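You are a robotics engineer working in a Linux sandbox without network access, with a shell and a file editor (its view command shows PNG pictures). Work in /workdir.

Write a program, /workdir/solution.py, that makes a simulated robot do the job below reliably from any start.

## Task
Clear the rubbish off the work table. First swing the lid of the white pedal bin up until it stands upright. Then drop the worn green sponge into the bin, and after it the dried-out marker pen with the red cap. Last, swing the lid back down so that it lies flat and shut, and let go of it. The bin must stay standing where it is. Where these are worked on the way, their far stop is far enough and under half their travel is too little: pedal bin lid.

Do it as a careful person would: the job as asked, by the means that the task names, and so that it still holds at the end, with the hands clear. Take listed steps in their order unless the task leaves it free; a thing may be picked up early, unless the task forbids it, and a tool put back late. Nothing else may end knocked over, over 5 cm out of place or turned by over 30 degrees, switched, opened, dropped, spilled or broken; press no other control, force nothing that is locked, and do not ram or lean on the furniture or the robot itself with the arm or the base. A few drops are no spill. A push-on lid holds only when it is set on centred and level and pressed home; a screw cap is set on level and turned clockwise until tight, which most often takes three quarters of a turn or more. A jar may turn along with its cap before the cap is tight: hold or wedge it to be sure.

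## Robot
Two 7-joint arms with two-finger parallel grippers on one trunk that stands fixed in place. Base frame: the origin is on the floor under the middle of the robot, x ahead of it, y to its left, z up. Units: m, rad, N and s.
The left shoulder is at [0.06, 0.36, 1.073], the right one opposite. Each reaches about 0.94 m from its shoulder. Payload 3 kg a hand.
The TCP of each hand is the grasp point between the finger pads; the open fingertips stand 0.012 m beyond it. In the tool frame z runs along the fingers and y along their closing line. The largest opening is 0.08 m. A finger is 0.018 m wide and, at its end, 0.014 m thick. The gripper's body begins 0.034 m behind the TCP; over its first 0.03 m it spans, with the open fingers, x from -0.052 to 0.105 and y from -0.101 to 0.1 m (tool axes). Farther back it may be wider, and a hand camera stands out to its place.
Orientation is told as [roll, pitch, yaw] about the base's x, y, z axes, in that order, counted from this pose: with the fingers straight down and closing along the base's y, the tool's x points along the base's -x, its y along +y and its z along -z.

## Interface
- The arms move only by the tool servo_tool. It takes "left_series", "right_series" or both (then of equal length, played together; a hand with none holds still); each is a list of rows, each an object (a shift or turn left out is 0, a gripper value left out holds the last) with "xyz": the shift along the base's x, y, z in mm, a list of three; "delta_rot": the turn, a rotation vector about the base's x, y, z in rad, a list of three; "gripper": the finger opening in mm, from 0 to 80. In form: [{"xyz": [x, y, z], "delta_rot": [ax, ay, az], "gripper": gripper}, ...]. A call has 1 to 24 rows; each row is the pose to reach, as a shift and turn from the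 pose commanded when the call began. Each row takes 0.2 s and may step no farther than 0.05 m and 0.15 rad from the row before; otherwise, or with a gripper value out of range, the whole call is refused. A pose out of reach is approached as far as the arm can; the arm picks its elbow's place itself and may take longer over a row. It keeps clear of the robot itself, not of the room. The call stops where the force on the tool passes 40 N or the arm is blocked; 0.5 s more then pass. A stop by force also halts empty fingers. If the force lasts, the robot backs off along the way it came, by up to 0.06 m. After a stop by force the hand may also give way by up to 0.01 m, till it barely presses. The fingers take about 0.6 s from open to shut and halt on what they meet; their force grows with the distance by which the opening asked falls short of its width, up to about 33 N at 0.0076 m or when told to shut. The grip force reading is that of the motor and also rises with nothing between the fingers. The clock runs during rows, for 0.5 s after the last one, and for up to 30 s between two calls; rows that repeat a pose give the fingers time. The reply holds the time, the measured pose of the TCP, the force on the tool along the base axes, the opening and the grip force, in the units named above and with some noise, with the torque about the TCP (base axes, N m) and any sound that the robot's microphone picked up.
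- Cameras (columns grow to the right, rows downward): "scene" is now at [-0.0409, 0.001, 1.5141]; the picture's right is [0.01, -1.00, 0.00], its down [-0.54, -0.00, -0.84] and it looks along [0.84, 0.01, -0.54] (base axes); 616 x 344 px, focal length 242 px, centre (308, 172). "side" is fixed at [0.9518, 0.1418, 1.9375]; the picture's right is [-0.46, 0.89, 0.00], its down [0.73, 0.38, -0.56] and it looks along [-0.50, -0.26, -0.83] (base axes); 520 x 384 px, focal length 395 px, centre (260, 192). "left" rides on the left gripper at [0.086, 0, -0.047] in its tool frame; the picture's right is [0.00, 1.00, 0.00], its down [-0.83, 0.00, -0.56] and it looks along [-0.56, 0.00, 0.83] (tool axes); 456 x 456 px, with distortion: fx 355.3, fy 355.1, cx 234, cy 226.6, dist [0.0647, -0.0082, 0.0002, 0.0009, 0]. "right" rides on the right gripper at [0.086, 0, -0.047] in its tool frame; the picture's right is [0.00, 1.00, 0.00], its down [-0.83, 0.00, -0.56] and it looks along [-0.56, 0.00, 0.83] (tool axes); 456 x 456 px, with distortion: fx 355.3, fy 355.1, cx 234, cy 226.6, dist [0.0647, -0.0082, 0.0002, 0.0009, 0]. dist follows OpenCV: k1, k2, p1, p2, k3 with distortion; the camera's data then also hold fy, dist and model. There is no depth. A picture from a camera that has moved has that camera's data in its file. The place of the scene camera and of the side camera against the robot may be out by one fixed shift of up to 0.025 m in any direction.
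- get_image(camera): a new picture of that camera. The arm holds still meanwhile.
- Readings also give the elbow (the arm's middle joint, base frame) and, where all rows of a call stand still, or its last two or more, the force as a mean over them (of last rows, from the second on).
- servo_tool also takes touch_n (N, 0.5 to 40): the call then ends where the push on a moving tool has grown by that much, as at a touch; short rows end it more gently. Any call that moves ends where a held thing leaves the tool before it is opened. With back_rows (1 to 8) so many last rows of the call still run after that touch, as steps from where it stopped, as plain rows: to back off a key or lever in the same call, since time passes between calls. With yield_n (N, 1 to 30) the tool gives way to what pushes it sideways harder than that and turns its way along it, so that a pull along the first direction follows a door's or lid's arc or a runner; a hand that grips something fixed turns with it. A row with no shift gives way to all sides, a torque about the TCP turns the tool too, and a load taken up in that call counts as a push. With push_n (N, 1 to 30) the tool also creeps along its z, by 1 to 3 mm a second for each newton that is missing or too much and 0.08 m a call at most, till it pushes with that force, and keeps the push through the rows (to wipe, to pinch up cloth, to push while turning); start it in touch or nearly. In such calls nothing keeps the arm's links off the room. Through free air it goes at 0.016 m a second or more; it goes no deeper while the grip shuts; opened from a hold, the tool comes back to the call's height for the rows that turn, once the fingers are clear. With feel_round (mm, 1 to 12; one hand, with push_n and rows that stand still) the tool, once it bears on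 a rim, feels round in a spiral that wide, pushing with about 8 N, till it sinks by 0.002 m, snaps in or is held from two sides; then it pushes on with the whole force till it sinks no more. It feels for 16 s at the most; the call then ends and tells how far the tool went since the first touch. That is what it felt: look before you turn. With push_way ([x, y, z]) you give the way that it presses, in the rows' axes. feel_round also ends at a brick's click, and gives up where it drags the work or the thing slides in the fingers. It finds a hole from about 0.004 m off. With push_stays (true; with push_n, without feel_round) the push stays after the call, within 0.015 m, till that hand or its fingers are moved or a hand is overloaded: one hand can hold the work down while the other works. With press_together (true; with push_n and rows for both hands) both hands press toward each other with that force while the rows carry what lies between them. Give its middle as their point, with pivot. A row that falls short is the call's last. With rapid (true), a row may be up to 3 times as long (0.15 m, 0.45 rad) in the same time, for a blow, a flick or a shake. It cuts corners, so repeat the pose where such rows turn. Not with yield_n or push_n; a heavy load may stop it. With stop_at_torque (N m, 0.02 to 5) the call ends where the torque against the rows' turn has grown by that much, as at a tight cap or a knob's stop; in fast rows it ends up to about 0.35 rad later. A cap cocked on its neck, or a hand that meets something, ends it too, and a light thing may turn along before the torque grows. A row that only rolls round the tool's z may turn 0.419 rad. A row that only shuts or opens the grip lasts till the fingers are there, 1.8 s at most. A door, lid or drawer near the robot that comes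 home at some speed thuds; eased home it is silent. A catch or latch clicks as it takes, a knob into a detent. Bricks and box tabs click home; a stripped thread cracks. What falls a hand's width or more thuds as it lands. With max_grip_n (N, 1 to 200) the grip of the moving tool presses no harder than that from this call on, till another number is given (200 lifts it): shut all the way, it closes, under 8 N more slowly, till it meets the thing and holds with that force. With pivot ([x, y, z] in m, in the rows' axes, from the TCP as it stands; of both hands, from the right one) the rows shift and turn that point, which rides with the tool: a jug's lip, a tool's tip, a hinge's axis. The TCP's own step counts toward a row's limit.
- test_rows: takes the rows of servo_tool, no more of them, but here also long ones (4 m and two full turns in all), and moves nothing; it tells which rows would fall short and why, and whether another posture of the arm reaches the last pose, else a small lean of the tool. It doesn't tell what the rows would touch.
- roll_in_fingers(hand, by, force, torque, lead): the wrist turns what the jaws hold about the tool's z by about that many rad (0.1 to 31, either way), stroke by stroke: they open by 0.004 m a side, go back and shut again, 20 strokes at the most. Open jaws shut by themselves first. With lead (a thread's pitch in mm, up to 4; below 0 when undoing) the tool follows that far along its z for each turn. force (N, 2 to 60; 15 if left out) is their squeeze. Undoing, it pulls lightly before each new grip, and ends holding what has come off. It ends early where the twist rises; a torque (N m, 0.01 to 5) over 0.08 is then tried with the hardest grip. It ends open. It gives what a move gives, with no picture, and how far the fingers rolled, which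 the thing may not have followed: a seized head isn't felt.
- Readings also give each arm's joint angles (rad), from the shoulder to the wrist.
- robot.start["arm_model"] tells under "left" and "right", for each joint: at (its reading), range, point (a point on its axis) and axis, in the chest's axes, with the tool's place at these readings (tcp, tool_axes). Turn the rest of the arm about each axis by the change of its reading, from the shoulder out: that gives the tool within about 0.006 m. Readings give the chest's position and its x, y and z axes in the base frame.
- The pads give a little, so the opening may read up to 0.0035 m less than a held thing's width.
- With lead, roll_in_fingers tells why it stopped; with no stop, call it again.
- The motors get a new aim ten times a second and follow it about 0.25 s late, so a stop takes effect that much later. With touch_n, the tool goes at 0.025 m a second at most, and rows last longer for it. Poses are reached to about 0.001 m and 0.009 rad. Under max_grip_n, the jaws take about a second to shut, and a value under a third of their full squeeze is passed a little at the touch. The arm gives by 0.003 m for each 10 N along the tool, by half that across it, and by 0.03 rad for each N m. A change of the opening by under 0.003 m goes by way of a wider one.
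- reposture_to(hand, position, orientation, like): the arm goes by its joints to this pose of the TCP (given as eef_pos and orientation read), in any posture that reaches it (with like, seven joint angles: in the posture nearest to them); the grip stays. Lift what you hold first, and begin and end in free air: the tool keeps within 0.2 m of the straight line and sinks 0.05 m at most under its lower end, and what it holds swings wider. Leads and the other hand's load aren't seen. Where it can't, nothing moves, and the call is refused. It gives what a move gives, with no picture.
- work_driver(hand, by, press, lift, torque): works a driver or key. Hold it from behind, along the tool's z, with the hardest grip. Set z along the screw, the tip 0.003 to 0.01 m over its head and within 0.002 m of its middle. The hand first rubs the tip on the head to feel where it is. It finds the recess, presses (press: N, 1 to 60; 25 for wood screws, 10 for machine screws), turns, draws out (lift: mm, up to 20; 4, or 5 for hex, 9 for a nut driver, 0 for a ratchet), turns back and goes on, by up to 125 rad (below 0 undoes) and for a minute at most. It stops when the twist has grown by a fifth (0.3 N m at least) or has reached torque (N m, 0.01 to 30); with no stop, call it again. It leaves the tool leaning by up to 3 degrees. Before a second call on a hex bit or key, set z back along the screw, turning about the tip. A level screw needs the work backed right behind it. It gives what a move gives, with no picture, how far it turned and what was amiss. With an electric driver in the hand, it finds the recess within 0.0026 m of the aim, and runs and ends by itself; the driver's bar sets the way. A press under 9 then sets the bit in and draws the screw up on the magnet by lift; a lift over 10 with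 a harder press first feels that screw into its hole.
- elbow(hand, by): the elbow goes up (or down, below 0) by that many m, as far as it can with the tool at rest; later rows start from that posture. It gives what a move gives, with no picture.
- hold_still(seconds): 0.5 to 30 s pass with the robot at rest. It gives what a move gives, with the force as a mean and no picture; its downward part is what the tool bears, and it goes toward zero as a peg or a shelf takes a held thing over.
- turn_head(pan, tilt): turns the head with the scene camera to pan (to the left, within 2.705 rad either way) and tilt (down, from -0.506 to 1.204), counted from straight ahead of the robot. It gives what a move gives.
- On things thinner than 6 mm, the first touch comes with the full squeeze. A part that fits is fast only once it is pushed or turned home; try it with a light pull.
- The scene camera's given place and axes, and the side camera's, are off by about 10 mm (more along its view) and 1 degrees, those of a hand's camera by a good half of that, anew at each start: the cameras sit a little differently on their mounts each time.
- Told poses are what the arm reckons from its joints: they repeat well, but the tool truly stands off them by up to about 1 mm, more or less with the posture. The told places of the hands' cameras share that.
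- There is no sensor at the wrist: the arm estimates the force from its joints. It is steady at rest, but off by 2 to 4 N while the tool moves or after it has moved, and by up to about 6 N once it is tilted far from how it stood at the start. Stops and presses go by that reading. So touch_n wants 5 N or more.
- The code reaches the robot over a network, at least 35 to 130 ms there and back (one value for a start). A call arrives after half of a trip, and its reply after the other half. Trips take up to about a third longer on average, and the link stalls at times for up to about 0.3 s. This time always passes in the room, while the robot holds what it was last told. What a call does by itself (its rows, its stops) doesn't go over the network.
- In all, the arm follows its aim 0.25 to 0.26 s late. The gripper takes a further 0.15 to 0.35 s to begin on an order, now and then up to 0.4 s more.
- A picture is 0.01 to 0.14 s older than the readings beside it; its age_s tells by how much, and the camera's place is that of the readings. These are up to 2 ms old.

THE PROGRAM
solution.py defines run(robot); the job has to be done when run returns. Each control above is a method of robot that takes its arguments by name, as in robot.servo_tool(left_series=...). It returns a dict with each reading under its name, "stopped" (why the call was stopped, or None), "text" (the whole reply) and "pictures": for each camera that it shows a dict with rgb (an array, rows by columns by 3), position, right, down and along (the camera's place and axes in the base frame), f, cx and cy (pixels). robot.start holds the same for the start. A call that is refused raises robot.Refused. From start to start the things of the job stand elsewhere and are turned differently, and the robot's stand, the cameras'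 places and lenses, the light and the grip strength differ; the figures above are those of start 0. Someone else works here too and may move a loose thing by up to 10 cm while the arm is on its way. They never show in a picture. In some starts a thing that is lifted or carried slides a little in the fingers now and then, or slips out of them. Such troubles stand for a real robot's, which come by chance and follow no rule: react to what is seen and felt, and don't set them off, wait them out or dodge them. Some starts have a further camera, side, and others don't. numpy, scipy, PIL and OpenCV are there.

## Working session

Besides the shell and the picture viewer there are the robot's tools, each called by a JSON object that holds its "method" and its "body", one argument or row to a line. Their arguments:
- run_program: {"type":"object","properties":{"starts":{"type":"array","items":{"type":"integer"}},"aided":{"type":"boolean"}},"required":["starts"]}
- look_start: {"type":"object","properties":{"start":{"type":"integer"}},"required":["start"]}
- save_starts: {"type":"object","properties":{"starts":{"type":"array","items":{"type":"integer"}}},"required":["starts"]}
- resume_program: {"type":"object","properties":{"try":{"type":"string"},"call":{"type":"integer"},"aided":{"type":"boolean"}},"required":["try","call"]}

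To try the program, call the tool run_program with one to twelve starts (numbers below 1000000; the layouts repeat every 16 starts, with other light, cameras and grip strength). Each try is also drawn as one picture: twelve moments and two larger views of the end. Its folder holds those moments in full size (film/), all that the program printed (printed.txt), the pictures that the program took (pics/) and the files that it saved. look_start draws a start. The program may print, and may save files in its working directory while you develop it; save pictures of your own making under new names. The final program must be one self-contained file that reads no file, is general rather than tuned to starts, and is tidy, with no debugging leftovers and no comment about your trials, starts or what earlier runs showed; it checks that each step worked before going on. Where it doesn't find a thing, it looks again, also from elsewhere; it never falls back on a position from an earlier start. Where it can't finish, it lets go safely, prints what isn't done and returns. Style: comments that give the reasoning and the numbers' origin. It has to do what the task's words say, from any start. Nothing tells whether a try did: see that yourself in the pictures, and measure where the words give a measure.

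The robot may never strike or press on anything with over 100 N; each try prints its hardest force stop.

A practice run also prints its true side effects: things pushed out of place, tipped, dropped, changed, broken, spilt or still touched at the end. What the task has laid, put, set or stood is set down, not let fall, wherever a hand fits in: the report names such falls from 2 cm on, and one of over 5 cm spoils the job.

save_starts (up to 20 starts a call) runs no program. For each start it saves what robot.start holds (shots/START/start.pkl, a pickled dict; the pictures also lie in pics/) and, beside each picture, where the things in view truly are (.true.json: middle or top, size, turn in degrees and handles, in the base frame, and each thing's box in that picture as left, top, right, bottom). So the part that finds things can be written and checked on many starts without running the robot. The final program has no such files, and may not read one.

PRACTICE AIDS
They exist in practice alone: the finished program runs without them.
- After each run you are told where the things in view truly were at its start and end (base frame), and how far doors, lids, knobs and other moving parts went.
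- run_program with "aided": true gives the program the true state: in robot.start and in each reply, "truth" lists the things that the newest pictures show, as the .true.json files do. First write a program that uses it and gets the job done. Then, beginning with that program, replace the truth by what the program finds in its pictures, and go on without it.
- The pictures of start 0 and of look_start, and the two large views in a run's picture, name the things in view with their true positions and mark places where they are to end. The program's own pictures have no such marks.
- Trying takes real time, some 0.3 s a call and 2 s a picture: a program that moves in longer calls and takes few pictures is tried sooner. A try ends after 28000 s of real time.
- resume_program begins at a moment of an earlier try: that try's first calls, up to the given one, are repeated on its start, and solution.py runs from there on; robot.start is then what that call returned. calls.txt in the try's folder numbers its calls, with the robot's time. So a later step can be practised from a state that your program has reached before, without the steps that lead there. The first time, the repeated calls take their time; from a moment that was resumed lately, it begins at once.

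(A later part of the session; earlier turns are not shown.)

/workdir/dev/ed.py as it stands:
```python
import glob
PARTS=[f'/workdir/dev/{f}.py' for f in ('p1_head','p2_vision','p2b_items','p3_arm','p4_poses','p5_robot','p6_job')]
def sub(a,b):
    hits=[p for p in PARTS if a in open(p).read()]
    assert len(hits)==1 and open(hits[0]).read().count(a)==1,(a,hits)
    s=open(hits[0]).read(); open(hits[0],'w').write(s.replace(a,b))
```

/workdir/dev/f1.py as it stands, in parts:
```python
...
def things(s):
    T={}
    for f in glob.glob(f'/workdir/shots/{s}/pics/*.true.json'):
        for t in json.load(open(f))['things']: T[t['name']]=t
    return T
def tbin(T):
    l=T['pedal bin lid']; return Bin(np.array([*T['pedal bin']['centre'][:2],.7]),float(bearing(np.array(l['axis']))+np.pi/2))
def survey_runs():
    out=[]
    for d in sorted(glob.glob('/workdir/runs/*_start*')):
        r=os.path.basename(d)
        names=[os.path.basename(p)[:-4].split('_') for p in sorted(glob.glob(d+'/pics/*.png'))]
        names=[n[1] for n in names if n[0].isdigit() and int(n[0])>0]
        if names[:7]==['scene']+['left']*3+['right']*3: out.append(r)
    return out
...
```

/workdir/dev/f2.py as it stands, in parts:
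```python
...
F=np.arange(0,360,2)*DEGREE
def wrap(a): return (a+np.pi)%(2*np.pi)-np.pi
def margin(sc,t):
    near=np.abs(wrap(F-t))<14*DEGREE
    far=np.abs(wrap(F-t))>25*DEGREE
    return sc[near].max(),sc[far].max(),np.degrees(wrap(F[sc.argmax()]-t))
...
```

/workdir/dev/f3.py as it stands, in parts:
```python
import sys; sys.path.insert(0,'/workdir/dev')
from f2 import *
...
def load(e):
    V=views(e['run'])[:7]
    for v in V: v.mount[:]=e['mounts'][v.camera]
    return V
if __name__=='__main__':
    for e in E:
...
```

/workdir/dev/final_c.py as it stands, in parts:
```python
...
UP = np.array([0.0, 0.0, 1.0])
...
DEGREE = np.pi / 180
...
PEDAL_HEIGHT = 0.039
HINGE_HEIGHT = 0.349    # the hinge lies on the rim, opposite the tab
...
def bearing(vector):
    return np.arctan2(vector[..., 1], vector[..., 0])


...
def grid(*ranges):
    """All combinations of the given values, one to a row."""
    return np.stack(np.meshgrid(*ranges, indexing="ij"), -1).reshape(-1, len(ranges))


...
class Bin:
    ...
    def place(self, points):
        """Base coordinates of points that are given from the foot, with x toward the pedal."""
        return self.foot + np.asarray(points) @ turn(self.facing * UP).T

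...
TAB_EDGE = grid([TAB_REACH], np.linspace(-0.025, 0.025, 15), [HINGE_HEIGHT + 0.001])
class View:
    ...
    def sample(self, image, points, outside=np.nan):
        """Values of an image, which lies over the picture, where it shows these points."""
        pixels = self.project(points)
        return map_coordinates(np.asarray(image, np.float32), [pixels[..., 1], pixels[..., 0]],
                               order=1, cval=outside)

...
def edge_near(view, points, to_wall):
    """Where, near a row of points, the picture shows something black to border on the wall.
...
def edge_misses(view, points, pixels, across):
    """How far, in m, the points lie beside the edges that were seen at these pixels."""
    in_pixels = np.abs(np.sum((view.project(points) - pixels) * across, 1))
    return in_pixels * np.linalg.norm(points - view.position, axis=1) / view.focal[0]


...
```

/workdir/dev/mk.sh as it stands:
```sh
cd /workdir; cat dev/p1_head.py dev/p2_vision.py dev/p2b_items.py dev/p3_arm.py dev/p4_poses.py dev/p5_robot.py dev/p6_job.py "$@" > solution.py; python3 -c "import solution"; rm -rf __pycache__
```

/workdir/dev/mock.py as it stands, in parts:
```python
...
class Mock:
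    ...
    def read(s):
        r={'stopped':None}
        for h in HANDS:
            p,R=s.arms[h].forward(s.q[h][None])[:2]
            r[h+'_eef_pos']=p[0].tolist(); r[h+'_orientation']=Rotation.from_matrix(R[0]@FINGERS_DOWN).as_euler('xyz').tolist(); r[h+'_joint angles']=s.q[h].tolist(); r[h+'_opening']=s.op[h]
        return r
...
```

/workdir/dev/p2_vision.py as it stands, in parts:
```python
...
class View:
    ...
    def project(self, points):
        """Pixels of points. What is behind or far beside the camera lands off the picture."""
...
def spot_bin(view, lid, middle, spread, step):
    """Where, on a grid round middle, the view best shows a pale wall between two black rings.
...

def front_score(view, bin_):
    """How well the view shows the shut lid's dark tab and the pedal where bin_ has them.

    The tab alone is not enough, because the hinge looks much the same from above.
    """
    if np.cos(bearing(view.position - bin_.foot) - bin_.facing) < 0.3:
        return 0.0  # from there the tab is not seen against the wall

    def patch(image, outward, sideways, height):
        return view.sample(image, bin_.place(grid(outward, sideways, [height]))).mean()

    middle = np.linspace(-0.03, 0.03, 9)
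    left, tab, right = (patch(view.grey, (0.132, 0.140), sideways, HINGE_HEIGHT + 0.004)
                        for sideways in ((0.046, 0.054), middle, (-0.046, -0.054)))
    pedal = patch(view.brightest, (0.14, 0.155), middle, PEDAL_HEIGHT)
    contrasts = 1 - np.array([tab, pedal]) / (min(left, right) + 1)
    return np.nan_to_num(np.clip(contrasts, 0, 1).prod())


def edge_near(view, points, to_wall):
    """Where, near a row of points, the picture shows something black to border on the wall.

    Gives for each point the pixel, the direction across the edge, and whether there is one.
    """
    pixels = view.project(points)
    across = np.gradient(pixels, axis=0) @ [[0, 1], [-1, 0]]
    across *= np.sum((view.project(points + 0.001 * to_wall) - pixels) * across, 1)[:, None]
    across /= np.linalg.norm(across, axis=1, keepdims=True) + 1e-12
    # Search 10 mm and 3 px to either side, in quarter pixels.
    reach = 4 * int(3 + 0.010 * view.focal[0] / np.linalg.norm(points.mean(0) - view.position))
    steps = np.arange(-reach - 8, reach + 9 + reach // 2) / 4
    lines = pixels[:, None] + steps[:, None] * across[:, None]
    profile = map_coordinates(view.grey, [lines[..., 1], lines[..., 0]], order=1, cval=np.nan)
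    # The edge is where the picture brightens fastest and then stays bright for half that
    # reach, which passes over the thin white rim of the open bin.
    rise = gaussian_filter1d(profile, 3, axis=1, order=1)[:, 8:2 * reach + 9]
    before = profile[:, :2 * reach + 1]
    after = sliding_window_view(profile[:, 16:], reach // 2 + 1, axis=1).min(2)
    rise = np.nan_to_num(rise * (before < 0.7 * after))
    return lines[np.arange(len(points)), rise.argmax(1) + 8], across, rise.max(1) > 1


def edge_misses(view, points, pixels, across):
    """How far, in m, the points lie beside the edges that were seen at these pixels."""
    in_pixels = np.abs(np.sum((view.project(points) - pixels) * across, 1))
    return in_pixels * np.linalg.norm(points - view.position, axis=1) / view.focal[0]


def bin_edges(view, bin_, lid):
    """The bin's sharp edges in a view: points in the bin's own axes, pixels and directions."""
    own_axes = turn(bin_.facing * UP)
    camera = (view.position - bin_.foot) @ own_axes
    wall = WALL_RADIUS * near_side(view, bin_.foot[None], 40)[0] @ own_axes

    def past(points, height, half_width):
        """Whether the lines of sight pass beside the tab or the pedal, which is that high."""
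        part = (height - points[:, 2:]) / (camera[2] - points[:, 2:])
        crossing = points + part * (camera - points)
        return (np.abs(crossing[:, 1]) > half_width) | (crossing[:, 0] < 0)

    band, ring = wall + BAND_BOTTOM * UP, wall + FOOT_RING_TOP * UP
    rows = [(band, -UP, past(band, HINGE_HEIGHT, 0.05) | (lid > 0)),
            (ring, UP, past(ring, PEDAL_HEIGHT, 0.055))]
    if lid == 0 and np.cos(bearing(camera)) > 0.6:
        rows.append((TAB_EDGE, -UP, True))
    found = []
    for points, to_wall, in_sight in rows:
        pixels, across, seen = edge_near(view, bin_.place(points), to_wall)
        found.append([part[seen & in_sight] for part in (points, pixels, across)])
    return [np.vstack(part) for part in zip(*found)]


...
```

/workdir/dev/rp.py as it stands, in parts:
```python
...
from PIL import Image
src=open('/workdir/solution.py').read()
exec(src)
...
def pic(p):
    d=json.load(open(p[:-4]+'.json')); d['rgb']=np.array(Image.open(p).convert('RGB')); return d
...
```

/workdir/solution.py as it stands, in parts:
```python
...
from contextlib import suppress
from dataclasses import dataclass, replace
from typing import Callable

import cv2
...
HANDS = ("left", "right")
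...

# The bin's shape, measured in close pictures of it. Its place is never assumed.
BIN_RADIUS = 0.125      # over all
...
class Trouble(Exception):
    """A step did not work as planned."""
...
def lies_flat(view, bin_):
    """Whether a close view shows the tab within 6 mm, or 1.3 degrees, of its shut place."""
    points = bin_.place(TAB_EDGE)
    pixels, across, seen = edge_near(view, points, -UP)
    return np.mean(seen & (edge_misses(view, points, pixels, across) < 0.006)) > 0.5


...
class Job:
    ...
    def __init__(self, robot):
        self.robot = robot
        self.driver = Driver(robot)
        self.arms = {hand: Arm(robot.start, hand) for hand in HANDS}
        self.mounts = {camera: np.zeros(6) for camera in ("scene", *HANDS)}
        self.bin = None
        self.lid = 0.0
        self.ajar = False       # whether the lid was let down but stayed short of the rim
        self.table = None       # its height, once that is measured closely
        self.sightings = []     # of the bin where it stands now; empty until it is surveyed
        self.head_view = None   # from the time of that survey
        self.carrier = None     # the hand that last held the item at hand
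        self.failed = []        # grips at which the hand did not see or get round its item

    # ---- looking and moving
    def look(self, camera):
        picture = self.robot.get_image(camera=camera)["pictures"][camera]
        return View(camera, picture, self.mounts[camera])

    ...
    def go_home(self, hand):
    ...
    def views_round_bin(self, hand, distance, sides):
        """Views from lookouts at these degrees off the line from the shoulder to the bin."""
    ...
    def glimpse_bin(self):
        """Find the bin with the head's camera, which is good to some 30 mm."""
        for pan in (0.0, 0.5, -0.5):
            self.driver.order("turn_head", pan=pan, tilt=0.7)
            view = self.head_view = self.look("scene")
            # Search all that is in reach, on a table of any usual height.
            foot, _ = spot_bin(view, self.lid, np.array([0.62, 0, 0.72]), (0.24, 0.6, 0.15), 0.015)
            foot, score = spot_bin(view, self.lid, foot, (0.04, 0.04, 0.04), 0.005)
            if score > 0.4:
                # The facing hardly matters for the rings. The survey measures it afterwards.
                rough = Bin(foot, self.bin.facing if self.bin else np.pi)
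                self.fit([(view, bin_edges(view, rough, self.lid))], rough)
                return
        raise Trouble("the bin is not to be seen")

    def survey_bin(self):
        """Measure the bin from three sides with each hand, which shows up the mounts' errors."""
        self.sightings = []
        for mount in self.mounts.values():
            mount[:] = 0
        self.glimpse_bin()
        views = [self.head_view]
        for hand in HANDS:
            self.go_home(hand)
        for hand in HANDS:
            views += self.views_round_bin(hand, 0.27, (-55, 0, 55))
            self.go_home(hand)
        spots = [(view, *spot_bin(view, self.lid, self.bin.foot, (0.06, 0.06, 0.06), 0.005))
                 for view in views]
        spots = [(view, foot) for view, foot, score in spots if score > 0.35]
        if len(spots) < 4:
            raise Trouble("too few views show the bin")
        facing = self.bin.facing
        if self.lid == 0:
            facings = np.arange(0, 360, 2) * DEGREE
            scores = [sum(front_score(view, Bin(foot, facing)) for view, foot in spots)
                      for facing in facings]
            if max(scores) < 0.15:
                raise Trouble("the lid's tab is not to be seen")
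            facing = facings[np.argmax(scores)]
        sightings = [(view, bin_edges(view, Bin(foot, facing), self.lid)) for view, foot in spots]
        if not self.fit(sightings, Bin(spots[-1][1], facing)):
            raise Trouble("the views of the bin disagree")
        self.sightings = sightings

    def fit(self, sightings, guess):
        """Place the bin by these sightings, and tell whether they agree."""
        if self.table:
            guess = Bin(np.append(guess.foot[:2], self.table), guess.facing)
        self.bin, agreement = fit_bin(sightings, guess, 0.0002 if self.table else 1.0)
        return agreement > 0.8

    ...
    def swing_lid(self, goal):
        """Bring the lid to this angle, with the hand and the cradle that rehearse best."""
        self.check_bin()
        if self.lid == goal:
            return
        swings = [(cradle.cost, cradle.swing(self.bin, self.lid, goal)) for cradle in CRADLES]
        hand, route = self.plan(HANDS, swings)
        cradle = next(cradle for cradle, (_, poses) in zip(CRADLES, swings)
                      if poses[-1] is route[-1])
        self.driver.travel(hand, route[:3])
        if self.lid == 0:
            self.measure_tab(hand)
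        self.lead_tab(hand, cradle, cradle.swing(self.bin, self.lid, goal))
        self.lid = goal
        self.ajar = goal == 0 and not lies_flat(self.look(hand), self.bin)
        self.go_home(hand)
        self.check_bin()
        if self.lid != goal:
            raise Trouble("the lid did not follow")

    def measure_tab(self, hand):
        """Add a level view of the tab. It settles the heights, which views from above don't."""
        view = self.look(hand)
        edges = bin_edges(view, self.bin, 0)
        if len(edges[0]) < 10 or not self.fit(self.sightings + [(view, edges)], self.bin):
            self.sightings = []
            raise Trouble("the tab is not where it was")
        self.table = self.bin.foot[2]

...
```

View /tmp/fr.png

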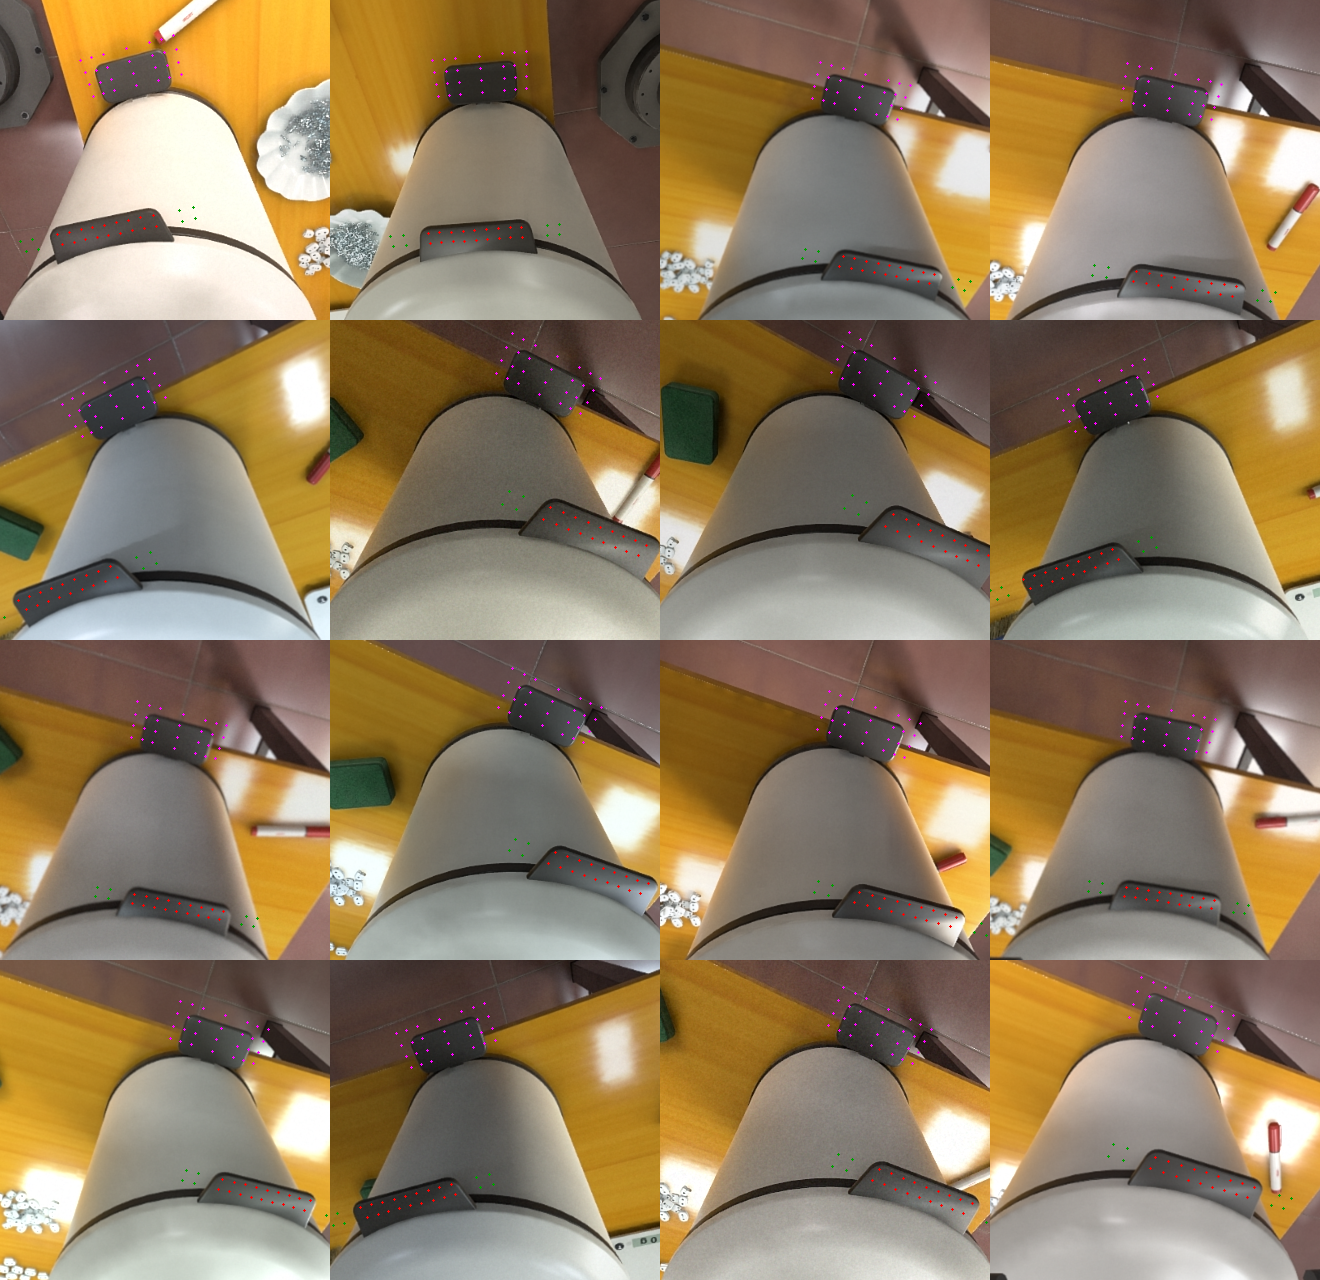

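```bash
cd /workdir && cat > dev/f4.py <<'EOF'
import sys; sys.path.insert(0,'/workdir/dev')
from f3 import *
def tab_share(view,b,tol=.003):
    if np.cos(bearing(view.position-b.foot)-b.facing)<0.7: return np.nan
    p=b.place(TAB_EDGE); px,ac,seen=edge_near(view,p,-UP)
    return np.mean(seen&(edge_misses(view,p,px,ac)<tol))
def rim(view,b):
    if np.cos(bearing(view.position-b.foot)-b.facing)<0.7: return np.nan
    def patch(o,s,h): return np.median(view.sample(view.grey,b.place(grid(o,s,[h]))))
    return patch([.118],np.linspace(-.02,.02,7),HINGE_HEIGHT+.014)/patch([.09],np.linspace(-.02,.02,7),HINGE_HEIGHT+.024)
def pedal(view,b):
    if np.cos(bearing(view.position-b.foot)-b.facing)<0.5: return np.nan
    def rgb(o,s): 
        p=b.place(grid(o,s,[PEDAL_HEIGHT])); return np.stack([view.sample(view.rgb[...,i],p) for i in range(3)],1)
    out=[]
    for i,o in ((rgb([.165],np.linspace(-.03,.03,7)),rgb([.188],np.linspace(-.03,.03,7))),(rgb(np.linspace(.145,.165,5),[.034]),rgb(np.linspace(.145,.165,5),[.057])),(rgb(np.linspace(.145,.165,5),[-.034]),rgb(np.linspace(.145,.165,5),[-.057]))):
        out.append(np.median(np.abs(o-i).max(1)/(np.maximum(o,i).max(1)+1)))
    return min(out)
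def one(e):
    V=load(e)[1:]
    return [np.array([[f(v,Bin(e['foot'],x)) for x in F] for v in V]) for f in (tab_share,rim,pedal)]
if __name__=='__main__':
    from multiprocessing import Pool
    with Pool() as P: S=P.map(one,E)
    pickle.dump(S,open('dev/S.pkl','wb'))
    import warnings; warnings.simplefilter('ignore')
    for e,(t,r,p) in zip(E,S):
        off=np.abs(wrap(F-e['t'])); near=off<14*DEGREE; hinge=off>160*DEGREE; other=(off>25*DEGREE)&~hinge
        T=np.nansum(t,0); Tm=np.nan_to_num(np.nanmean(t,0)); R=np.nanmean(r,0); Pd=np.nan_to_num(np.nanmean(p,0)); k=np.argmax(T*near); h=np.argmax(T*hinge)
        print(e['run'],'tab sum %.2f hinge %.2f other %.2f | mean %.2f %.2f %.2f err %3.0f | rim true %.2f hinge %.2f | pedal true %.2f hinge %.2f other %.2f'%(T[k],T[hinge].max(),T[other].max(),Tm[k],Tm[hinge].max(),Tm[other].max(),np.degrees(wrap(F[k]-e['t'])),R[k],R[h] if T[h] else np.nan,Pd[k],Pd[hinge].max(),Pd[other].max()))
EOF
time OMP_NUM_THREADS=1 OPENBLAS_NUM_THREADS=1 python3 dev/f4.py
```

```text
004_start0 tab sum 4.00 hinge 0.00 other 0.40 | mean 1.00 0.00 0.13 err  -2 | rim true 0.77 hinge nan | pedal true 0.43 hinge 0.00 other 0.10
004_start15 tab sum 1.00 hinge 0.33 other 0.33 | mean 1.00 0.27 0.11 err  -3 | rim true 0.94 hinge 1.09 | pedal true 0.57 hinge 0.06 other 0.08
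004_start2 tab sum 3.93 hinge 0.00 other 0.27 | mean 0.98 0.00 0.13 err  -2 | rim true 0.76 hinge nan | pedal true 0.38 hinge 0.00 other 0.20
004_start8 tab sum 2.00 hinge 0.87 other 0.33 | mean 1.00 0.87 0.13 err  -2 | rim true 1.06 hinge 0.90 | pedal true 0.52 hinge 0.05 other 0.20
005_start0 tab sum 4.00 hinge 0.00 other 0.40 | mean 1.00 0.00 0.13 err   0 | rim true 0.78 hinge nan | pedal true 0.41 hinge 0.00 other 0.11
008_start0 tab sum 4.00 hinge 0.00 other 0.33 | mean 1.00 0.00 0.13 err   2 | rim true 0.78 hinge nan | pedal true 0.42 hinge 0.00 other 0.15
008_start15 tab sum 1.00 hinge 0.40 other 0.40 | mean 1.00 0.20 0.13 err  -3 | rim true 0.98 hinge 1.14 | pedal true 0.57 hinge 0.06 other 0.09
008_start2 tab sum 3.87 hinge 0.00 other 0.47 | mean 0.97 0.00 0.23 err   0 | rim true 0.76 hinge nan | pedal true 0.39 hinge 0.00 other 0.18
008_start8 tab sum 2.00 hinge 0.13 other 0.27 | mean 1.00 0.13 0.27 err   2 | rim true 1.08 hinge 0.87 | pedal true 0.56 hinge 0.03 other 0.19
009_start1 tab sum 4.00 hinge 0.00 other 0.27 | mean 1.00 0.00 0.20 err  -2 | rim true 0.77 hinge nan | pedal true 0.40 hinge 0.00 other 0.27
009_start3 tab sum 3.60 hinge 0.00 other 0.33 | mean 0.90 0.00 0.13 err  -2 | rim true 0.76 hinge nan | pedal true 0.35 hinge 0.00 other 0.15
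009_start4 tab sum 3.93 hinge 0.00 other 0.27 | mean 0.98 0.00 0.13 err  -2 | rim true 0.72 hinge nan | pedal true 0.45 hinge 0.00 other 0.21
009_start5 tab sum 3.60 hinge 0.00 other 0.13 | mean 0.90 0.00 0.13 err  -2 | rim true 0.82 hinge nan | pedal true 0.32 hinge 0.00 other 0.26
009_start6 tab sum 4.00 hinge 0.00 other 0.33 | mean 1.00 0.00 0.20 err  -2 | rim true 0.72 hinge nan | pedal true 0.40 hinge 0.00 other 0.15
009_start7 tab sum 3.33 hinge 0.00 other 0.40 | mean 0.83 0.00 0.20 err   4 | rim true 0.77 hinge nan | pedal true 0.36 hinge 0.00 other 0.17
012_start10 tab sum 4.00 hinge 0.00 other 0.40 | mean 1.00 0.00 0.20 err  -2 | rim true 0.74 hinge nan | pedal true 0.36 hinge 0.00 other 0.16
012_start11 tab sum 3.67 hinge 0.00 other 0.27 | mean 0.92 0.00 0.10 err  -2 | rim true 0.68 hinge nan | pedal true 0.42 hinge 0.00 other 0.14
012_start12 tab sum 3.67 hinge 0.00 other 0.33 | mean 0.92 0.00 0.11 err   2 | rim true 0.76 hinge nan | pedal true 0.37 hinge 0.00 other 0.15
012_start13 tab sum 3.60 hinge 0.00 other 0.27 | mean 0.90 0.00 0.27 err  -2 | rim true 0.80 hinge nan | pedal true 0.32 hinge 0.00 other 0.25
012_start14 tab sum 4.00 hinge 0.00 other 0.20 | mean 1.00 0.00 0.20 err  -2 | rim true 0.79 hinge nan | pedal true 0.31 hinge 0.00 other 0.16
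012_start9 tab sum 4.00 hinge 0.00 other 0.13 | mean 1.00 0.00 0.13 err   2 | rim true 0.79 hinge nan | pedal true 0.45 hinge 0.00 other 0.23
019_start16 tab sum 4.00 hinge 0.00 other 0.27 | mean 1.00 0.00 0.13 err   0 | rim true 0.74 hinge nan | pedal true 0.41 hinge 0.00 other 0.23
019_start23 tab sum 4.00 hinge 0.00 other 0.33 | mean 1.00 0.00 0.33 err  -2 | rim true 0.79 hinge nan | pedal true 0.40 hinge 0.00 other 0.15
019_start26 tab sum 3.93 hinge 0.00 other 0.33 | mean 0.98 0.00 0.17 err   0 | rim true 0.76 hinge nan | pedal true 0.33 hinge 0.00 other 0.15
019_start28 tab sum 3.40 hinge 0.00 other 0.20 | mean 0.85 0.00 0.13 err   2 | rim true 0.79 hinge nan | pedal true 0.32 hinge 0.00 other 0.14
022_start32 tab sum 4.00 hinge 0.00 other 0.20 | mean 1.00 0.00 0.10 err  -2 | rim true 0.75 hinge nan | pedal true 0.30 hinge 0.00 other 0.40
022_start33 tab sum 3.80 hinge 0.00 other 0.20 | mean 0.95 0.00 0.07 err  -4 | rim true 0.76 hinge nan | pedal true 0.24 hinge 0.00 other 0.21
022_start34 tab sum 4.00 hinge 0.00 other 0.33 | mean 1.00 0.00 0.33 err   0 | rim true 0.72 hinge nan | pedal true 0.26 hinge 0.00 other 0.21
022_start35 tab sum 3.67 hinge 0.00 other 0.27 | mean 0.92 0.00 0.13 err  -4 | rim true 0.74 hinge nan | pedal true 0.17 hinge 0.00 other 0.32
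022_start36 tab sum 4.00 hinge 0.00 other 0.33 | mean 1.00 0.00 0.27 err  -2 | rim true 0.78 hinge nan | pedal true 0.35 hinge 0.00 other 0.25
022_start37 tab sum 3.47 hinge 0.00 other 0.33 | mean 0.87 0.00 0.27 err   2 | rim true 0.76 hinge nan | pedal true 0.35 hinge 0.00 other 0.29
022_start38 tab sum 4.00 hinge 0.00 other 0.33 | mean 1.00 0.00 0.33 err  -2 | rim true 0.87 hinge nan | pedal true 0.32 hinge 0.00 other 0.14
022_start39 tab sum 4.00 hinge 0.00 other 0.33 | mean 1.00 0.00 0.33 err  -2 | rim true 0.82 hinge nan | pedal true 0.36 hinge 0.00 other 0.21
022_start40 tab sum 2.07 hinge 0.13 other 0.20 | mean 0.69 0.13 0.13 err   8 | rim true 1.09 hinge 0.84 | pedal true 0.02 hinge 0.04 other 0.13
022_start41 tab sum 4.00 hinge 0.00 other 0.27 | mean 1.00 0.00 0.09 err  -2 | rim true 0.76 hinge nan | pedal true 0.39 hinge 0.00 other 0.19
022_start42 tab sum 4.00 hinge 0.00 other 0.20 | mean 1.00 0.00 0.13 err  -4 | rim true 0.76 hinge nan | pedal true 0.20 hinge 0.00 other 0.30
022_start43 tab sum 3.93 hinge 0.00 other 0.47 | mean 0.98 0.00 0.23 err  -2 | rim true 0.70 hinge nan | pedal true 0.40 hinge 0.00 other 0.24
023_start39 tab sum 4.00 hinge 0.00 other 0.20 | mean 1.00 0.00 0.20 err  -2 | rim true 0.82 hinge nan | pedal true 0.35 hinge 0.00 other 0.21
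031_start44 tab sum 3.80 hinge 0.00 other 0.33 | mean 0.95 0.00 0.13 err  -2 | rim true 0.73 hinge nan | pedal true 0.33 hinge 0.00 other 0.18
031_start45 tab sum 4.00 hinge 0.00 other 0.27 | mean 1.00 0.00 0.13 err  -2 | rim true 0.90 hinge nan | pedal true 0.23 hinge 0.00 other 0.29
031_start46 tab sum 4.00 hinge 0.00 other 0.20 | mean 1.00 0.00 0.20 err  -2 | rim true 0.80 hinge nan | pedal true 0.36 hinge 0.00 other 0.14
031_start47 tab sum 1.00 hinge 0.40 other 0.47 | mean 1.00 0.17 0.13 err  -3 | rim true 0.88 hinge 0.98 | pedal true 0.56 hinge 0.04 other 0.17
031_start50 tab sum 4.00 hinge 0.00 other 0.40 | mean 1.00 0.00 0.20 err  -2 | rim true 0.74 hinge nan | pedal true 0.37 hinge 0.00 other 0.15
031_start52 tab sum 3.87 hinge 0.00 other 0.27 | mean 0.97 0.00 0.20 err  -2 | rim true 0.75 hinge nan | pedal true 0.31 hinge 0.00 other 0.20
031_start53 tab sum 3.93 hinge 0.00 other 0.20 | mean 0.98 0.00 0.20 err  -2 | rim true 0.72 hinge nan | pedal true 0.31 hinge 0.00 other 0.12
031_start56 tab sum 2.00 hinge 0.20 other 0.27 | mean 1.00 0.20 0.13 err  -2 | rim true 1.10 hinge 0.80 | pedal true 0.51 hinge 0.05 other 0.21
032_start10 tab sum 4.00 hinge 0.00 other 0.33 | mean 1.00 0.00 0.17 err  -2 | rim true 0.74 hinge nan | pedal true 0.38 hinge 0.00 other 0.16
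032_start13 tab sum 3.60 hinge 0.00 other 0.33 | mean 0.90 0.00 0.33 err  -2 | rim true 0.80 hinge nan | pedal true 0.33 hinge 0.00 other 0.17
032_start2 tab sum 3.80 hinge 0.00 other 0.47 | mean 0.95 0.00 0.23 err  -2 | rim true 0.75 hinge nan | pedal true 0.41 hinge 0.00 other 0.18
033_start10 tab sum 4.00 hinge 0.00 other 0.40 | mean 1.00 0.00 0.20 err  -2 | rim true 0.75 hinge nan | pedal true 0.36 hinge 0.00 other 0.16
033_start13 tab sum 3.67 hinge 0.00 other 0.27 | mean 0.92 0.00 0.27 err  -4 | rim true 0.80 hinge nan | pedal true 0.14 hinge 0.00 other 0.24
033_start2 tab sum 3.87 hinge 0.00 other 0.47 | mean 0.97 0.00 0.23 err   2 | rim true 0.76 hinge nan | pedal true 0.37 hinge 0.00 other 0.18
034_start64 tab sum 3.67 hinge 0.00 other 0.33 | mean 0.92 0.00 0.27 err   0 | rim true 0.84 hinge nan | pedal true 0.33 hinge 0.00 other 0.12
034_start65 tab sum 3.53 hinge 0.00 other 0.27 | mean 0.88 0.00 0.20 err   0 | rim true 0.78 hinge nan | pedal true 0.31 hinge 0.00 other 0.15
034_start66 tab sum 3.80 hinge 0.00 other 0.13 | mean 0.95 0.00 0.07 err  -2 | rim true 0.77 hinge nan | pedal true 0.32 hinge 0.00 other 0.24
034_start67 tab sum 3.73 hinge 0.00 other 0.40 | mean 0.93 0.00 0.27 err  -4 | rim true 0.77 hinge nan | pedal true 0.13 hinge 0.00 other 0.33
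034_start68 tab sum 3.87 hinge 0.00 other 0.20 | mean 0.97 0.00 0.20 err  -2 | rim true 0.78 hinge nan | pedal true 0.41 hinge 0.00 other 0.19
034_start69 tab sum 3.80 hinge 0.00 other 0.27 | mean 0.95 0.00 0.27 err  -2 | rim true 0.68 hinge nan | pedal true 0.43 hinge 0.00 other 0.19
034_start70 tab sum 4.00 hinge 0.00 other 0.33 | mean 1.00 0.00 0.17 err   0 | rim true 0.78 hinge nan | pedal true 0.35 hinge 0.00 other 0.20
034_start71 tab sum 4.00 hinge 0.00 other 0.27 | mean 1.00 0.00 0.13 err  -2 | rim true 0.80 hinge nan | pedal true 0.43 hinge 0.00 other 0.22
034_start72 tab sum 2.00 hinge 0.27 other 0.27 | mean 1.00 0.27 0.20 err  -2 | rim true 1.08 hinge 0.90 | pedal true 0.49 hinge 0.04 other 0.23
034_start73 tab sum 4.00 hinge 0.00 other 0.40 | mean 1.00 0.00 0.20 err  -2 | rim true 0.70 hinge nan | pedal true 0.37 hinge 0.00 other 0.21
034_start74 tab sum 3.53 hinge 0.00 other 0.40 | mean 0.88 0.00 0.20 err  -2 | rim true 0.75 hinge nan | pedal true 0.25 hinge 0.00 other 0.13
034_start75 tab sum 3.40 hinge 0.00 other 0.33 | mean 0.85 0.00 0.33 err  -2 | rim true 0.75 hinge nan | pedal true 0.28 hinge 0.00 other 0.14
035_start72 tab sum 2.00 hinge 0.20 other 0.27 | mean 1.00 0.20 0.27 err  -2 | rim true 1.07 hinge 0.89 | pedal true 0.50 hinge 0.03 other 0.22
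035_start76 tab sum 4.00 hinge 0.00 other 0.33 | mean 1.00 0.00 0.27 err  -2 | rim true 0.79 hinge nan | pedal true 0.30 hinge 0.00 other 0.26
035_start77 tab sum 4.00 hinge 0.00 other 0.27 | mean 1.00 0.00 0.13 err  -2 | rim true 0.83 hinge nan | pedal true 0.33 hinge 0.00 other 0.17
035_start78 tab sum 4.00 hinge 0.00 other 0.20 | mean 1.00 0.00 0.13 err  -2 | rim true 0.78 hinge nan | pedal true 0.49 hinge 0.00 other 0.23
035_start79 tab sum 1.00 hinge 0.47 other 0.33 | mean 0.50 0.27 0.17 err -13 | rim true 0.84 hinge 1.04 | pedal true 0.03 hinge 0.04 other 0.14
035_start88 tab sum 2.07 hinge 0.13 other 0.27 | mean 0.69 0.13 0.13 err  10 | rim true 1.03 hinge 0.83 | pedal true 0.02 hinge 0.04 other 0.23
real	0m38.511s
user	1m12.201s
sys	0m2.355s
```

```bash
cd /workdir && cat > dev/f5.py <<'EOF'
import sys; sys.path.insert(0,'/workdir/dev')
from f4 import *
S=pickle.load(open('dev/S.pkl','rb'))
def colours(view,p): return np.stack([view.sample(view.rgb[...,i],p) for i in range(3)],-1)
def ped(view,b,mode):
    if np.cos(bearing(view.position-b.foot)-b.facing)<0.7: return np.nan
    inner=colours(view,b.place(grid((.14,.15,.16),(-.025,0,.025),[PEDAL_HEIGHT])))
    ring=np.array([(.15,-.06),(.17,-.06),(.19,-.04),(.19,-.02),(.19,0),(.19,.02),(.19,.04),(.17,.06),(.15,.06)])
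    outer=colours(view,b.place(np.c_[ring,np.full(len(ring),PEDAL_HEIGHT)]))
    if mode==0:
        m=np.median(inner,0); return np.median(np.abs(outer-m).max(1)/(np.maximum(outer,m).max(1)+1))
    if mode==1:
        return max(0,1-np.median(inner.max(1))/np.median(outer.max(1)+1))
    if mode==2:
        return max(0,1-np.mean(inner.max(1))/np.mean(outer.max(1)+1))
def one(e):
    V=load(e)[1:]
    return [np.array([[ped(v,Bin(e['foot'],x),m) for x in F] for v in V]) for m in range(3)]
if __name__=='__main__':
    from multiprocessing import Pool
    with Pool() as P: Q=P.map(one,E)
    for name,get in (('min3',lambda s,q:s[2]),('col',lambda s,q:q[0]),('dark med',lambda s,q:q[1]),('dark mean',lambda s,q:q[2])):
        M=np.array([margin(np.nansum(s[0]*get(s,q),0),e['t']) for e,s,q in zip(E,S,Q)])
        k=np.argsort(-M[:,1]/M[:,0])[:4]
        print(name,'true min %.2f false max %.2f err max %.0f'%(M[:,0].min(),M[:,1].max(),np.abs(M[:,2]).max()),[(E[i]['run'],M[i].round(2).tolist()) for i in k])
EOF
time OMP_NUM_THREADS=1 OPENBLAS_NUM_THREADS=1 python3 dev/f5.py
```

```text
min3 true min 0.57 false max 0.05 err max 4 [('031_start47', [0.59, 0.04, -0.86]), ('022_start34', [1.19, 0.05, 2.0]), ('004_start15', [0.61, 0.02, 1.14]), ('035_start79', [0.57, 0.02, -0.86])]
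col true min 0.64 false max 0.24 err max 10 [('031_start47', [0.66, 0.2, 3.14]), ('022_start34', [1.48, 0.24, 4.0]), ('035_start76', [1.61, 0.2, 4.0]), ('022_start37', [1.41, 0.12, 4.0])]
dark med true min 0.65 false max 0.08 err max 8 [('004_start8', [1.22, 0.08, 0.23]), ('008_start15', [0.67, 0.04, 1.14]), ('034_start72', [1.19, 0.05, 2.23]), ('031_start56', [1.22, 0.05, -1.77])]
dark mean true min 0.65 false max 0.12 err max 4 [('004_start8', [1.22, 0.12, 2.23]), ('004_start15', [0.69, 0.03, 3.14]), ('031_start56', [1.21, 0.04, -1.77]), ('035_start79', [0.65, 0.02, 3.14])]
real	0m26.147s
user	0m48.858s
sys	0m2.094s
```

```bash
cd /workdir && cp solution.py dev/final_d.py && python3 - <<'EOF'
import sys; sys.path.insert(0,'/workdir/dev')
from ed import *
s=open('dev/p2_vision.py').read()
a=s.index('def front_score'); b=s.index('def edge_near')
s=s[:a]+s[b:]
open('dev/p2_vision.py','w').write(s)

sub('''def edge_misses(view, points, pixels, across):
    """How far, in m, the points lie beside the edges that were seen at these pixels."""
    in_pixels = np.abs(np.sum((view.project(points) - pixels) * across, 1))
    return in_pixels * np.linalg.norm(points - view.position, axis=1) / view.focal[0]


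def bin_edges(view, bin_, lid):
    """The bin's sharp edges in a view: points in the bin's own axes, pixels and directions."""
''','''def tab_in_place(view, bin_, tolerance):
    """The share of the tab's edge that the view shows within this distance of its shut place."""
    points = bin_.place(TAB_EDGE)
    pixels, across, seen = edge_near(view, points, -UP)
    in_pixels = np.abs(np.sum((view.project(points) - pixels) * across, 1))
    misses = in_pixels * np.linalg.norm(points - view.position, axis=1) / view.focal[0]
    return np.mean(seen & (misses < tolerance))


def front_score(view, bin_):
    """How well a close view from above shows the shut lid's tab and the pedal in their places.

    The glossy tab is told by its edge, since its top can be as bright as the shaded wall. The
    hinge has such an edge too, but no pedal below it. A clear sight of both gives about 0.6.
    """
    if np.cos(bearing(view.position - bin_.foot) - bin_.facing) < 0.7:
        return 0.0  # from there the tab is not seen against the wall

    def brightness(*spots):
        return view.sample(view.brightest, bin_.place(np.vstack(spots))).mean()

    # The pedal is 90 mm wide and ends 175 mm from the bin's axis.
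    pedal = brightness(grid((0.14, 0.15, 0.16), (-0.025, 0, 0.025), [PEDAL_HEIGHT]))
    round_it = brightness(grid((0.15, 0.17), (-0.06, 0.06), [PEDAL_HEIGHT]),
                          grid([0.19], np.linspace(-0.04, 0.04, 5), [PEDAL_HEIGHT]))
    return tab_in_place(view, bin_, 0.003) * np.fmax(1 - pedal / (round_it + 1), 0)


def bin_edges(view, bin_, with_tab):
    """The bin's sharp edges in a view: points in the bin's own axes, pixels and directions."""
''')
sub('''past(band, HINGE_HEIGHT, 0.05) | (lid > 0)),''','''past(band, HINGE_HEIGHT, 0.05) | (not with_tab)),''')
sub('''    if lid == 0 and np.cos(bearing(camera)) > 0.6:''','''    if with_tab and np.cos(bearing(camera)) > 0.6:''')
sub('''    points = bin_.place(TAB_EDGE)
    pixels, across, seen = edge_near(view, points, -UP)
    return np.mean(seen & (edge_misses(view, points, pixels, across) < 0.006)) > 0.5
''','''    return tab_in_place(view, bin_, 0.006) > 0.5
''')
sub('''self.fit([(view, bin_edges(view, rough, self.lid))], rough)''','''self.fit([(view, bin_edges(view, rough, with_tab=False))], rough)''')
sub('''        views = [self.head_view]
        for hand in HANDS:
            self.go_home(hand)
        for hand in HANDS:
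            views += self.views_round_bin(hand, 0.27, (-55, 0, 55))
            self.go_home(hand)
        spots = [(view, *spot_bin(view, self.lid, self.bin.foot, (0.06, 0.06, 0.06), 0.005))
                 for view in views]
        spots = [(view, foot) for view, foot, score in spots if score > 0.35]
        if len(spots) < 4:
            raise Trouble("too few views show the bin")
        facing = self.bin.facing
        if self.lid == 0:
            facings = np.arange(0, 360, 2) * DEGREE
            scores = [sum(front_score(view, Bin(foot, facing)) for view, foot in spots)
                      for facing in facings]
            if max(scores) < 0.15:
                raise Trouble("the lid's tab is not to be seen")
            facing = facings[np.argmax(scores)]
        sightings = [(view, bin_edges(view, Bin(foot, facing), self.lid)) for view, foot in spots]
        if not self.fit(sightings, Bin(spots[-1][1], facing)):
            raise Trouble("the views of the bin disagree")
        self.sightings = sightings
''','''        views, sides = [self.head_view], next(self.survey_sides)
        for hand in HANDS:
            self.go_home(hand)
        for hand in HANDS:
            views += self.views_round_bin(hand, 0.27, sides)
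            self.go_home(hand)
        spots = [(view, *spot_bin(view, self.lid, self.bin.foot, (0.06, 0.06, 0.06), 0.005))
                 for view in views]
        spots = [(view, Bin(foot, self.bin.facing)) for view, foot, score in spots if score > 0.35]
        if len(spots) < 4:
            raise Trouble("too few views show the bin")
        # One view alone leaves the bin some 20 mm off, which is the whole depth of the tab. So
        # the rings are fitted first, and the tab is sought round the place that they give.
        self.fit([(view, bin_edges(view, rough, with_tab=False)) for view, rough in spots],
                 spots[-1][1])
        if self.lid == 0:
            self.bin.facing = self.find_facing([view for view, _ in spots if view.camera in HANDS])
        sightings = [(view, bin_edges(view, self.bin, with_tab=self.lid == 0)) for view, _ in spots]
        if not self.fit(sightings, self.bin):
            raise Trouble("the views of the bin disagree")
        self.sightings = sightings

    def find_facing(self, views):
        """The bearing of the shut lid's tab. It takes half of one clear sight of it at least."""
        facings = np.arange(0, 360, 2) * DEGREE
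        scores = [sum(front_score(view, Bin(self.bin.foot, facing)) for view in views)
                  for facing in facings]
        if max(scores) < 0.3:
            raise Trouble("the lid's tab is not to be seen")
        return facings[np.argmax(scores)]
''')
sub('''        if self.lid != goal:
            raise Trouble("the lid did not follow")''','''        if self.lid != goal:
            self.sightings = []     # the survey may have been wrong, so it is made anew
            raise Trouble("the lid did not follow")''')
sub('''        edges = bin_edges(view, self.bin, 0)
''','''        edges = bin_edges(view, self.bin, with_tab=True)
''')
sub('''raise Trouble("the tab is not where it was")''','''raise Trouble("the close view of the tab disagrees with the survey")''')
sub('''        self.head_view = None   # from the time of that survey
''','''        self.head_view = None   # from the time of that survey
        # Each survey looks from other sides than the one before, in degrees.
        self.survey_sides = cycle([(-55, 0, 55), (-70, -25, 30), (-40, 15, 65)])
''')
sub('''from dataclasses import dataclass, replace
''','''from dataclasses import dataclass, replace
from itertools import cycle
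''')
EOF
sh dev/mk.sh; awk 'length>100' solution.py; grep -n "def check_bin" -A14 solution.py; grep -n "bin_edges\|edge_misses" solution.py
```

```text
1048:    def check_bin(self):
1049-        """See how the lid stands, and survey the bin unless it is known to be where it was.
1050-
1051-        The lid's weight lets it rest only shut or upright, so an open mouth means upright.
1052-        """
1053-        if self.sightings:
1054-            view = self.look("scene")
1055-            self.lid = UPRIGHT if mouth_is_dark(view, self.bin) else 0.0
1056-            if stands_there(self.bin, self.head_view, view):
1057-                return
1058-        self.survey_bin()
1059-
1060-    # ---- the lid
1061-
1062-    def swing_lid(self, goal):
265:def bin_edges(view, bin_, with_tab):
1000:                self.fit([(view, bin_edges(view, rough, with_tab=False))], rough)
1023:        self.fit([(view, bin_edges(view, rough, with_tab=False)) for view, rough in spots],
1027:        sightings = [(view, bin_edges(view, self.bin, with_tab=self.lid == 0)) for view, _ in spots]
1086:        edges = bin_edges(view, self.bin, with_tab=True)
```

```bash
cd /workdir && cat > dev/f6.py <<'EOF'
# offline survey + measure_tab on saved pictures, old and new code
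import sys; sys.path.insert(0,'/workdir/dev')
from f1 import *
import time
def wrap(a): return (a+np.pi)%(2*np.pi)-np.pi
def offline(r,file='/workdir/solution.py'):
    G={'__name__':__name__}; exec(open(file).read(),G)
    P=[p for p in sorted(glob.glob(f'/workdir/runs/{r}/pics/*.png')) if os.path.basename(p)[:3].isdigit() and int(os.path.basename(p)[:3])>0 and 'side' not in os.path.basename(p)]
    class R:
        start=pickle.load(open('/workdir/shots/0/start.pkl','rb')); i=0
        def get_image(s,camera):
            p=P[s.i]; s.i+=1; assert camera in os.path.basename(p),(p,camera); return {'pictures':{camera:pic(p)}}
    j=G['Job'](R()); j.driver.order=lambda *a,**k:None; j.go_home=lambda h:None
    j.views_round_bin=lambda h,d,s:[j.look(h) for _ in s]
    j.survey_bin(); j.b1=j.bin
    j.measure_tab('left' if 'left' in os.path.basename(P[7]) else 'right')
    j.P=P; j.G=G
    return j
def one(r):
    tb=tbin(things(int(r.split('start')[1])%16)); out=[]
    for f in ('/workdir/dev/final_d.py','/workdir/solution.py'):
        try:
            j=offline(r,f); out.append([*(j.b1.foot-tb.foot)*1000,np.degrees(wrap(j.b1.facing-tb.facing)),*(j.bin.foot-tb.foot)*1000,np.degrees(wrap(j.bin.facing-tb.facing))])
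        except Exception as e: print(r,f,repr(e)); out.append([np.nan]*8)
    return out,(dict(run=r,foot=j.bin.foot,facing=j.bin.facing,mounts=j.mounts,P=j.P) if np.isfinite(out[1][0]) else None)
if __name__=='__main__':
    from multiprocessing import Pool
    R=[r for r in survey_runs() if int(r[:3])>=8]
    with Pool() as P: O=P.map(one,R)
    pickle.dump([o[1] for o in O if o[1]],open('/workdir/dev/fits.pkl','wb'))
    A=np.array([o[0] for o in O]); ok=np.abs(A[:,0,3])<20
    for i,n in enumerate(('old','new')):
        B=A[ok,i] if i==0 else A[:,i]
        print(n,'mean',np.nanmean(B,0).round(1),'\n    sd',np.nanstd(B,0).round(1),'\n   max',np.nanmax(np.abs(B),0).round(1))
    print(A[R.index('035_start79')].round(1))
EOF
time OMP_NUM_THREADS=1 OPENBLAS_NUM_THREADS=1 python3 dev/f6.py
```

```text
034_start67 /workdir/solution.py Trouble('the close view of the tab disagrees with the survey')
old mean [-0.  -0.  -1.5  0.8 -0.  -0.   0.1  0.6] 
    sd [0.4 0.5 3.8 0.8 0.4 0.5 1.  0.5] 
   max [1.1 1.5 9.8 3.3 1.1 1.5 2.6 2.2]
new mean [ 0.  -0.  -1.1  0.7 -0.  -0.   0.2  0.5] 
    sd [0.4 0.5 3.6 0.6 0.4 0.5 1.  0.4] 
   max [1.2 1.4 9.1 1.7 1.2 1.4 2.6 1.9]
[[  0.5   1.    2.5 -70.9   0.5   1.    2.9 -68.6]
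 [  0.5   1.    3.2   1.6   0.5   1.1  -0.7   1.1]]
real	2m34.176s
user	4m32.399s
sys	0m2.586s
```

```bash
cd /workdir && cat > dev/f7.py <<'EOF'
import sys; sys.path.insert(0,'/workdir/dev')
from f6 import *
def one(r):
    src=open('/workdir/solution.py').read()
    src+='''
LOG=[]
_f=fit_bin
def fit_bin(s,g,h):
    b,a=_f(s,g,h)
    per=[]
    for v,(p,px,ac) in s:
        m=np.abs(np.sum((v.project(b.place(p))-px)*ac,1)); per.append('%d/%d'%((m<3).sum(),len(m)))
    LOG.append((b.foot.round(4),round(np.degrees(b.facing),1),round(a,2),per)); 
    if VERB: print(*LOG[-1])
    return b,a
VERB=%s
''' .replace('VERB=%s','VERB='+str(len(sys.argv)>1))
    f=f'/tmp/sol_{os.getpid()}.py'; open(f,'w').write(src)
    try: j=offline(r,f); return r,[l[2] for l in j.G['LOG']],j.G['LOG'][-1][3][-1]
    except Exception as e: return r,repr(e)
if __name__=='__main__':
    if len(sys.argv)>1: print(one(sys.argv[1]))
    else:
        from multiprocessing import Pool
        with Pool() as P:
            for o in P.map(one,[r for r in survey_runs() if int(r[:3])>=8]): print(*o)
EOF
OMP_NUM_THREADS=1 python3 dev/f7.py 034_start67; ls runs/034_start67/pics | head -30 | tr '\n' ' '
```

```text
[ 0.6125 -0.0773  0.6973] 180.0 1.0 ['63/63']
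[ 0.6    -0.0496  0.7087] 180.0 0.96 ['61/63', '79/79', '53/55', '46/56', '79/80', '51/53', '44/46']
[ 0.6    -0.0497  0.7098] 179.4 0.98 ['62/63', '75/76', '58/60', '55/55', '79/80', '61/62', '52/53']
('034_start67', "Trouble('the close view of the tab disagrees with the survey')")
000_left.json 000_left.png 000_right.json 000_right.png 000_scene.json 000_scene.png 000_side.json 000_side.png 002_scene.json 002_scene.png 015_left.json 015_left.png 020_left.json 020_left.png 024_left.json 024_left.png 034_right.json 034_right.png 039_right.json 039_right.png 044_right.json 044_right.png 054_right.json 054_right.png 070_scene.json 070_scene.png 071_scene.json 071_scene.png 072_left.json 072_left.png 
```

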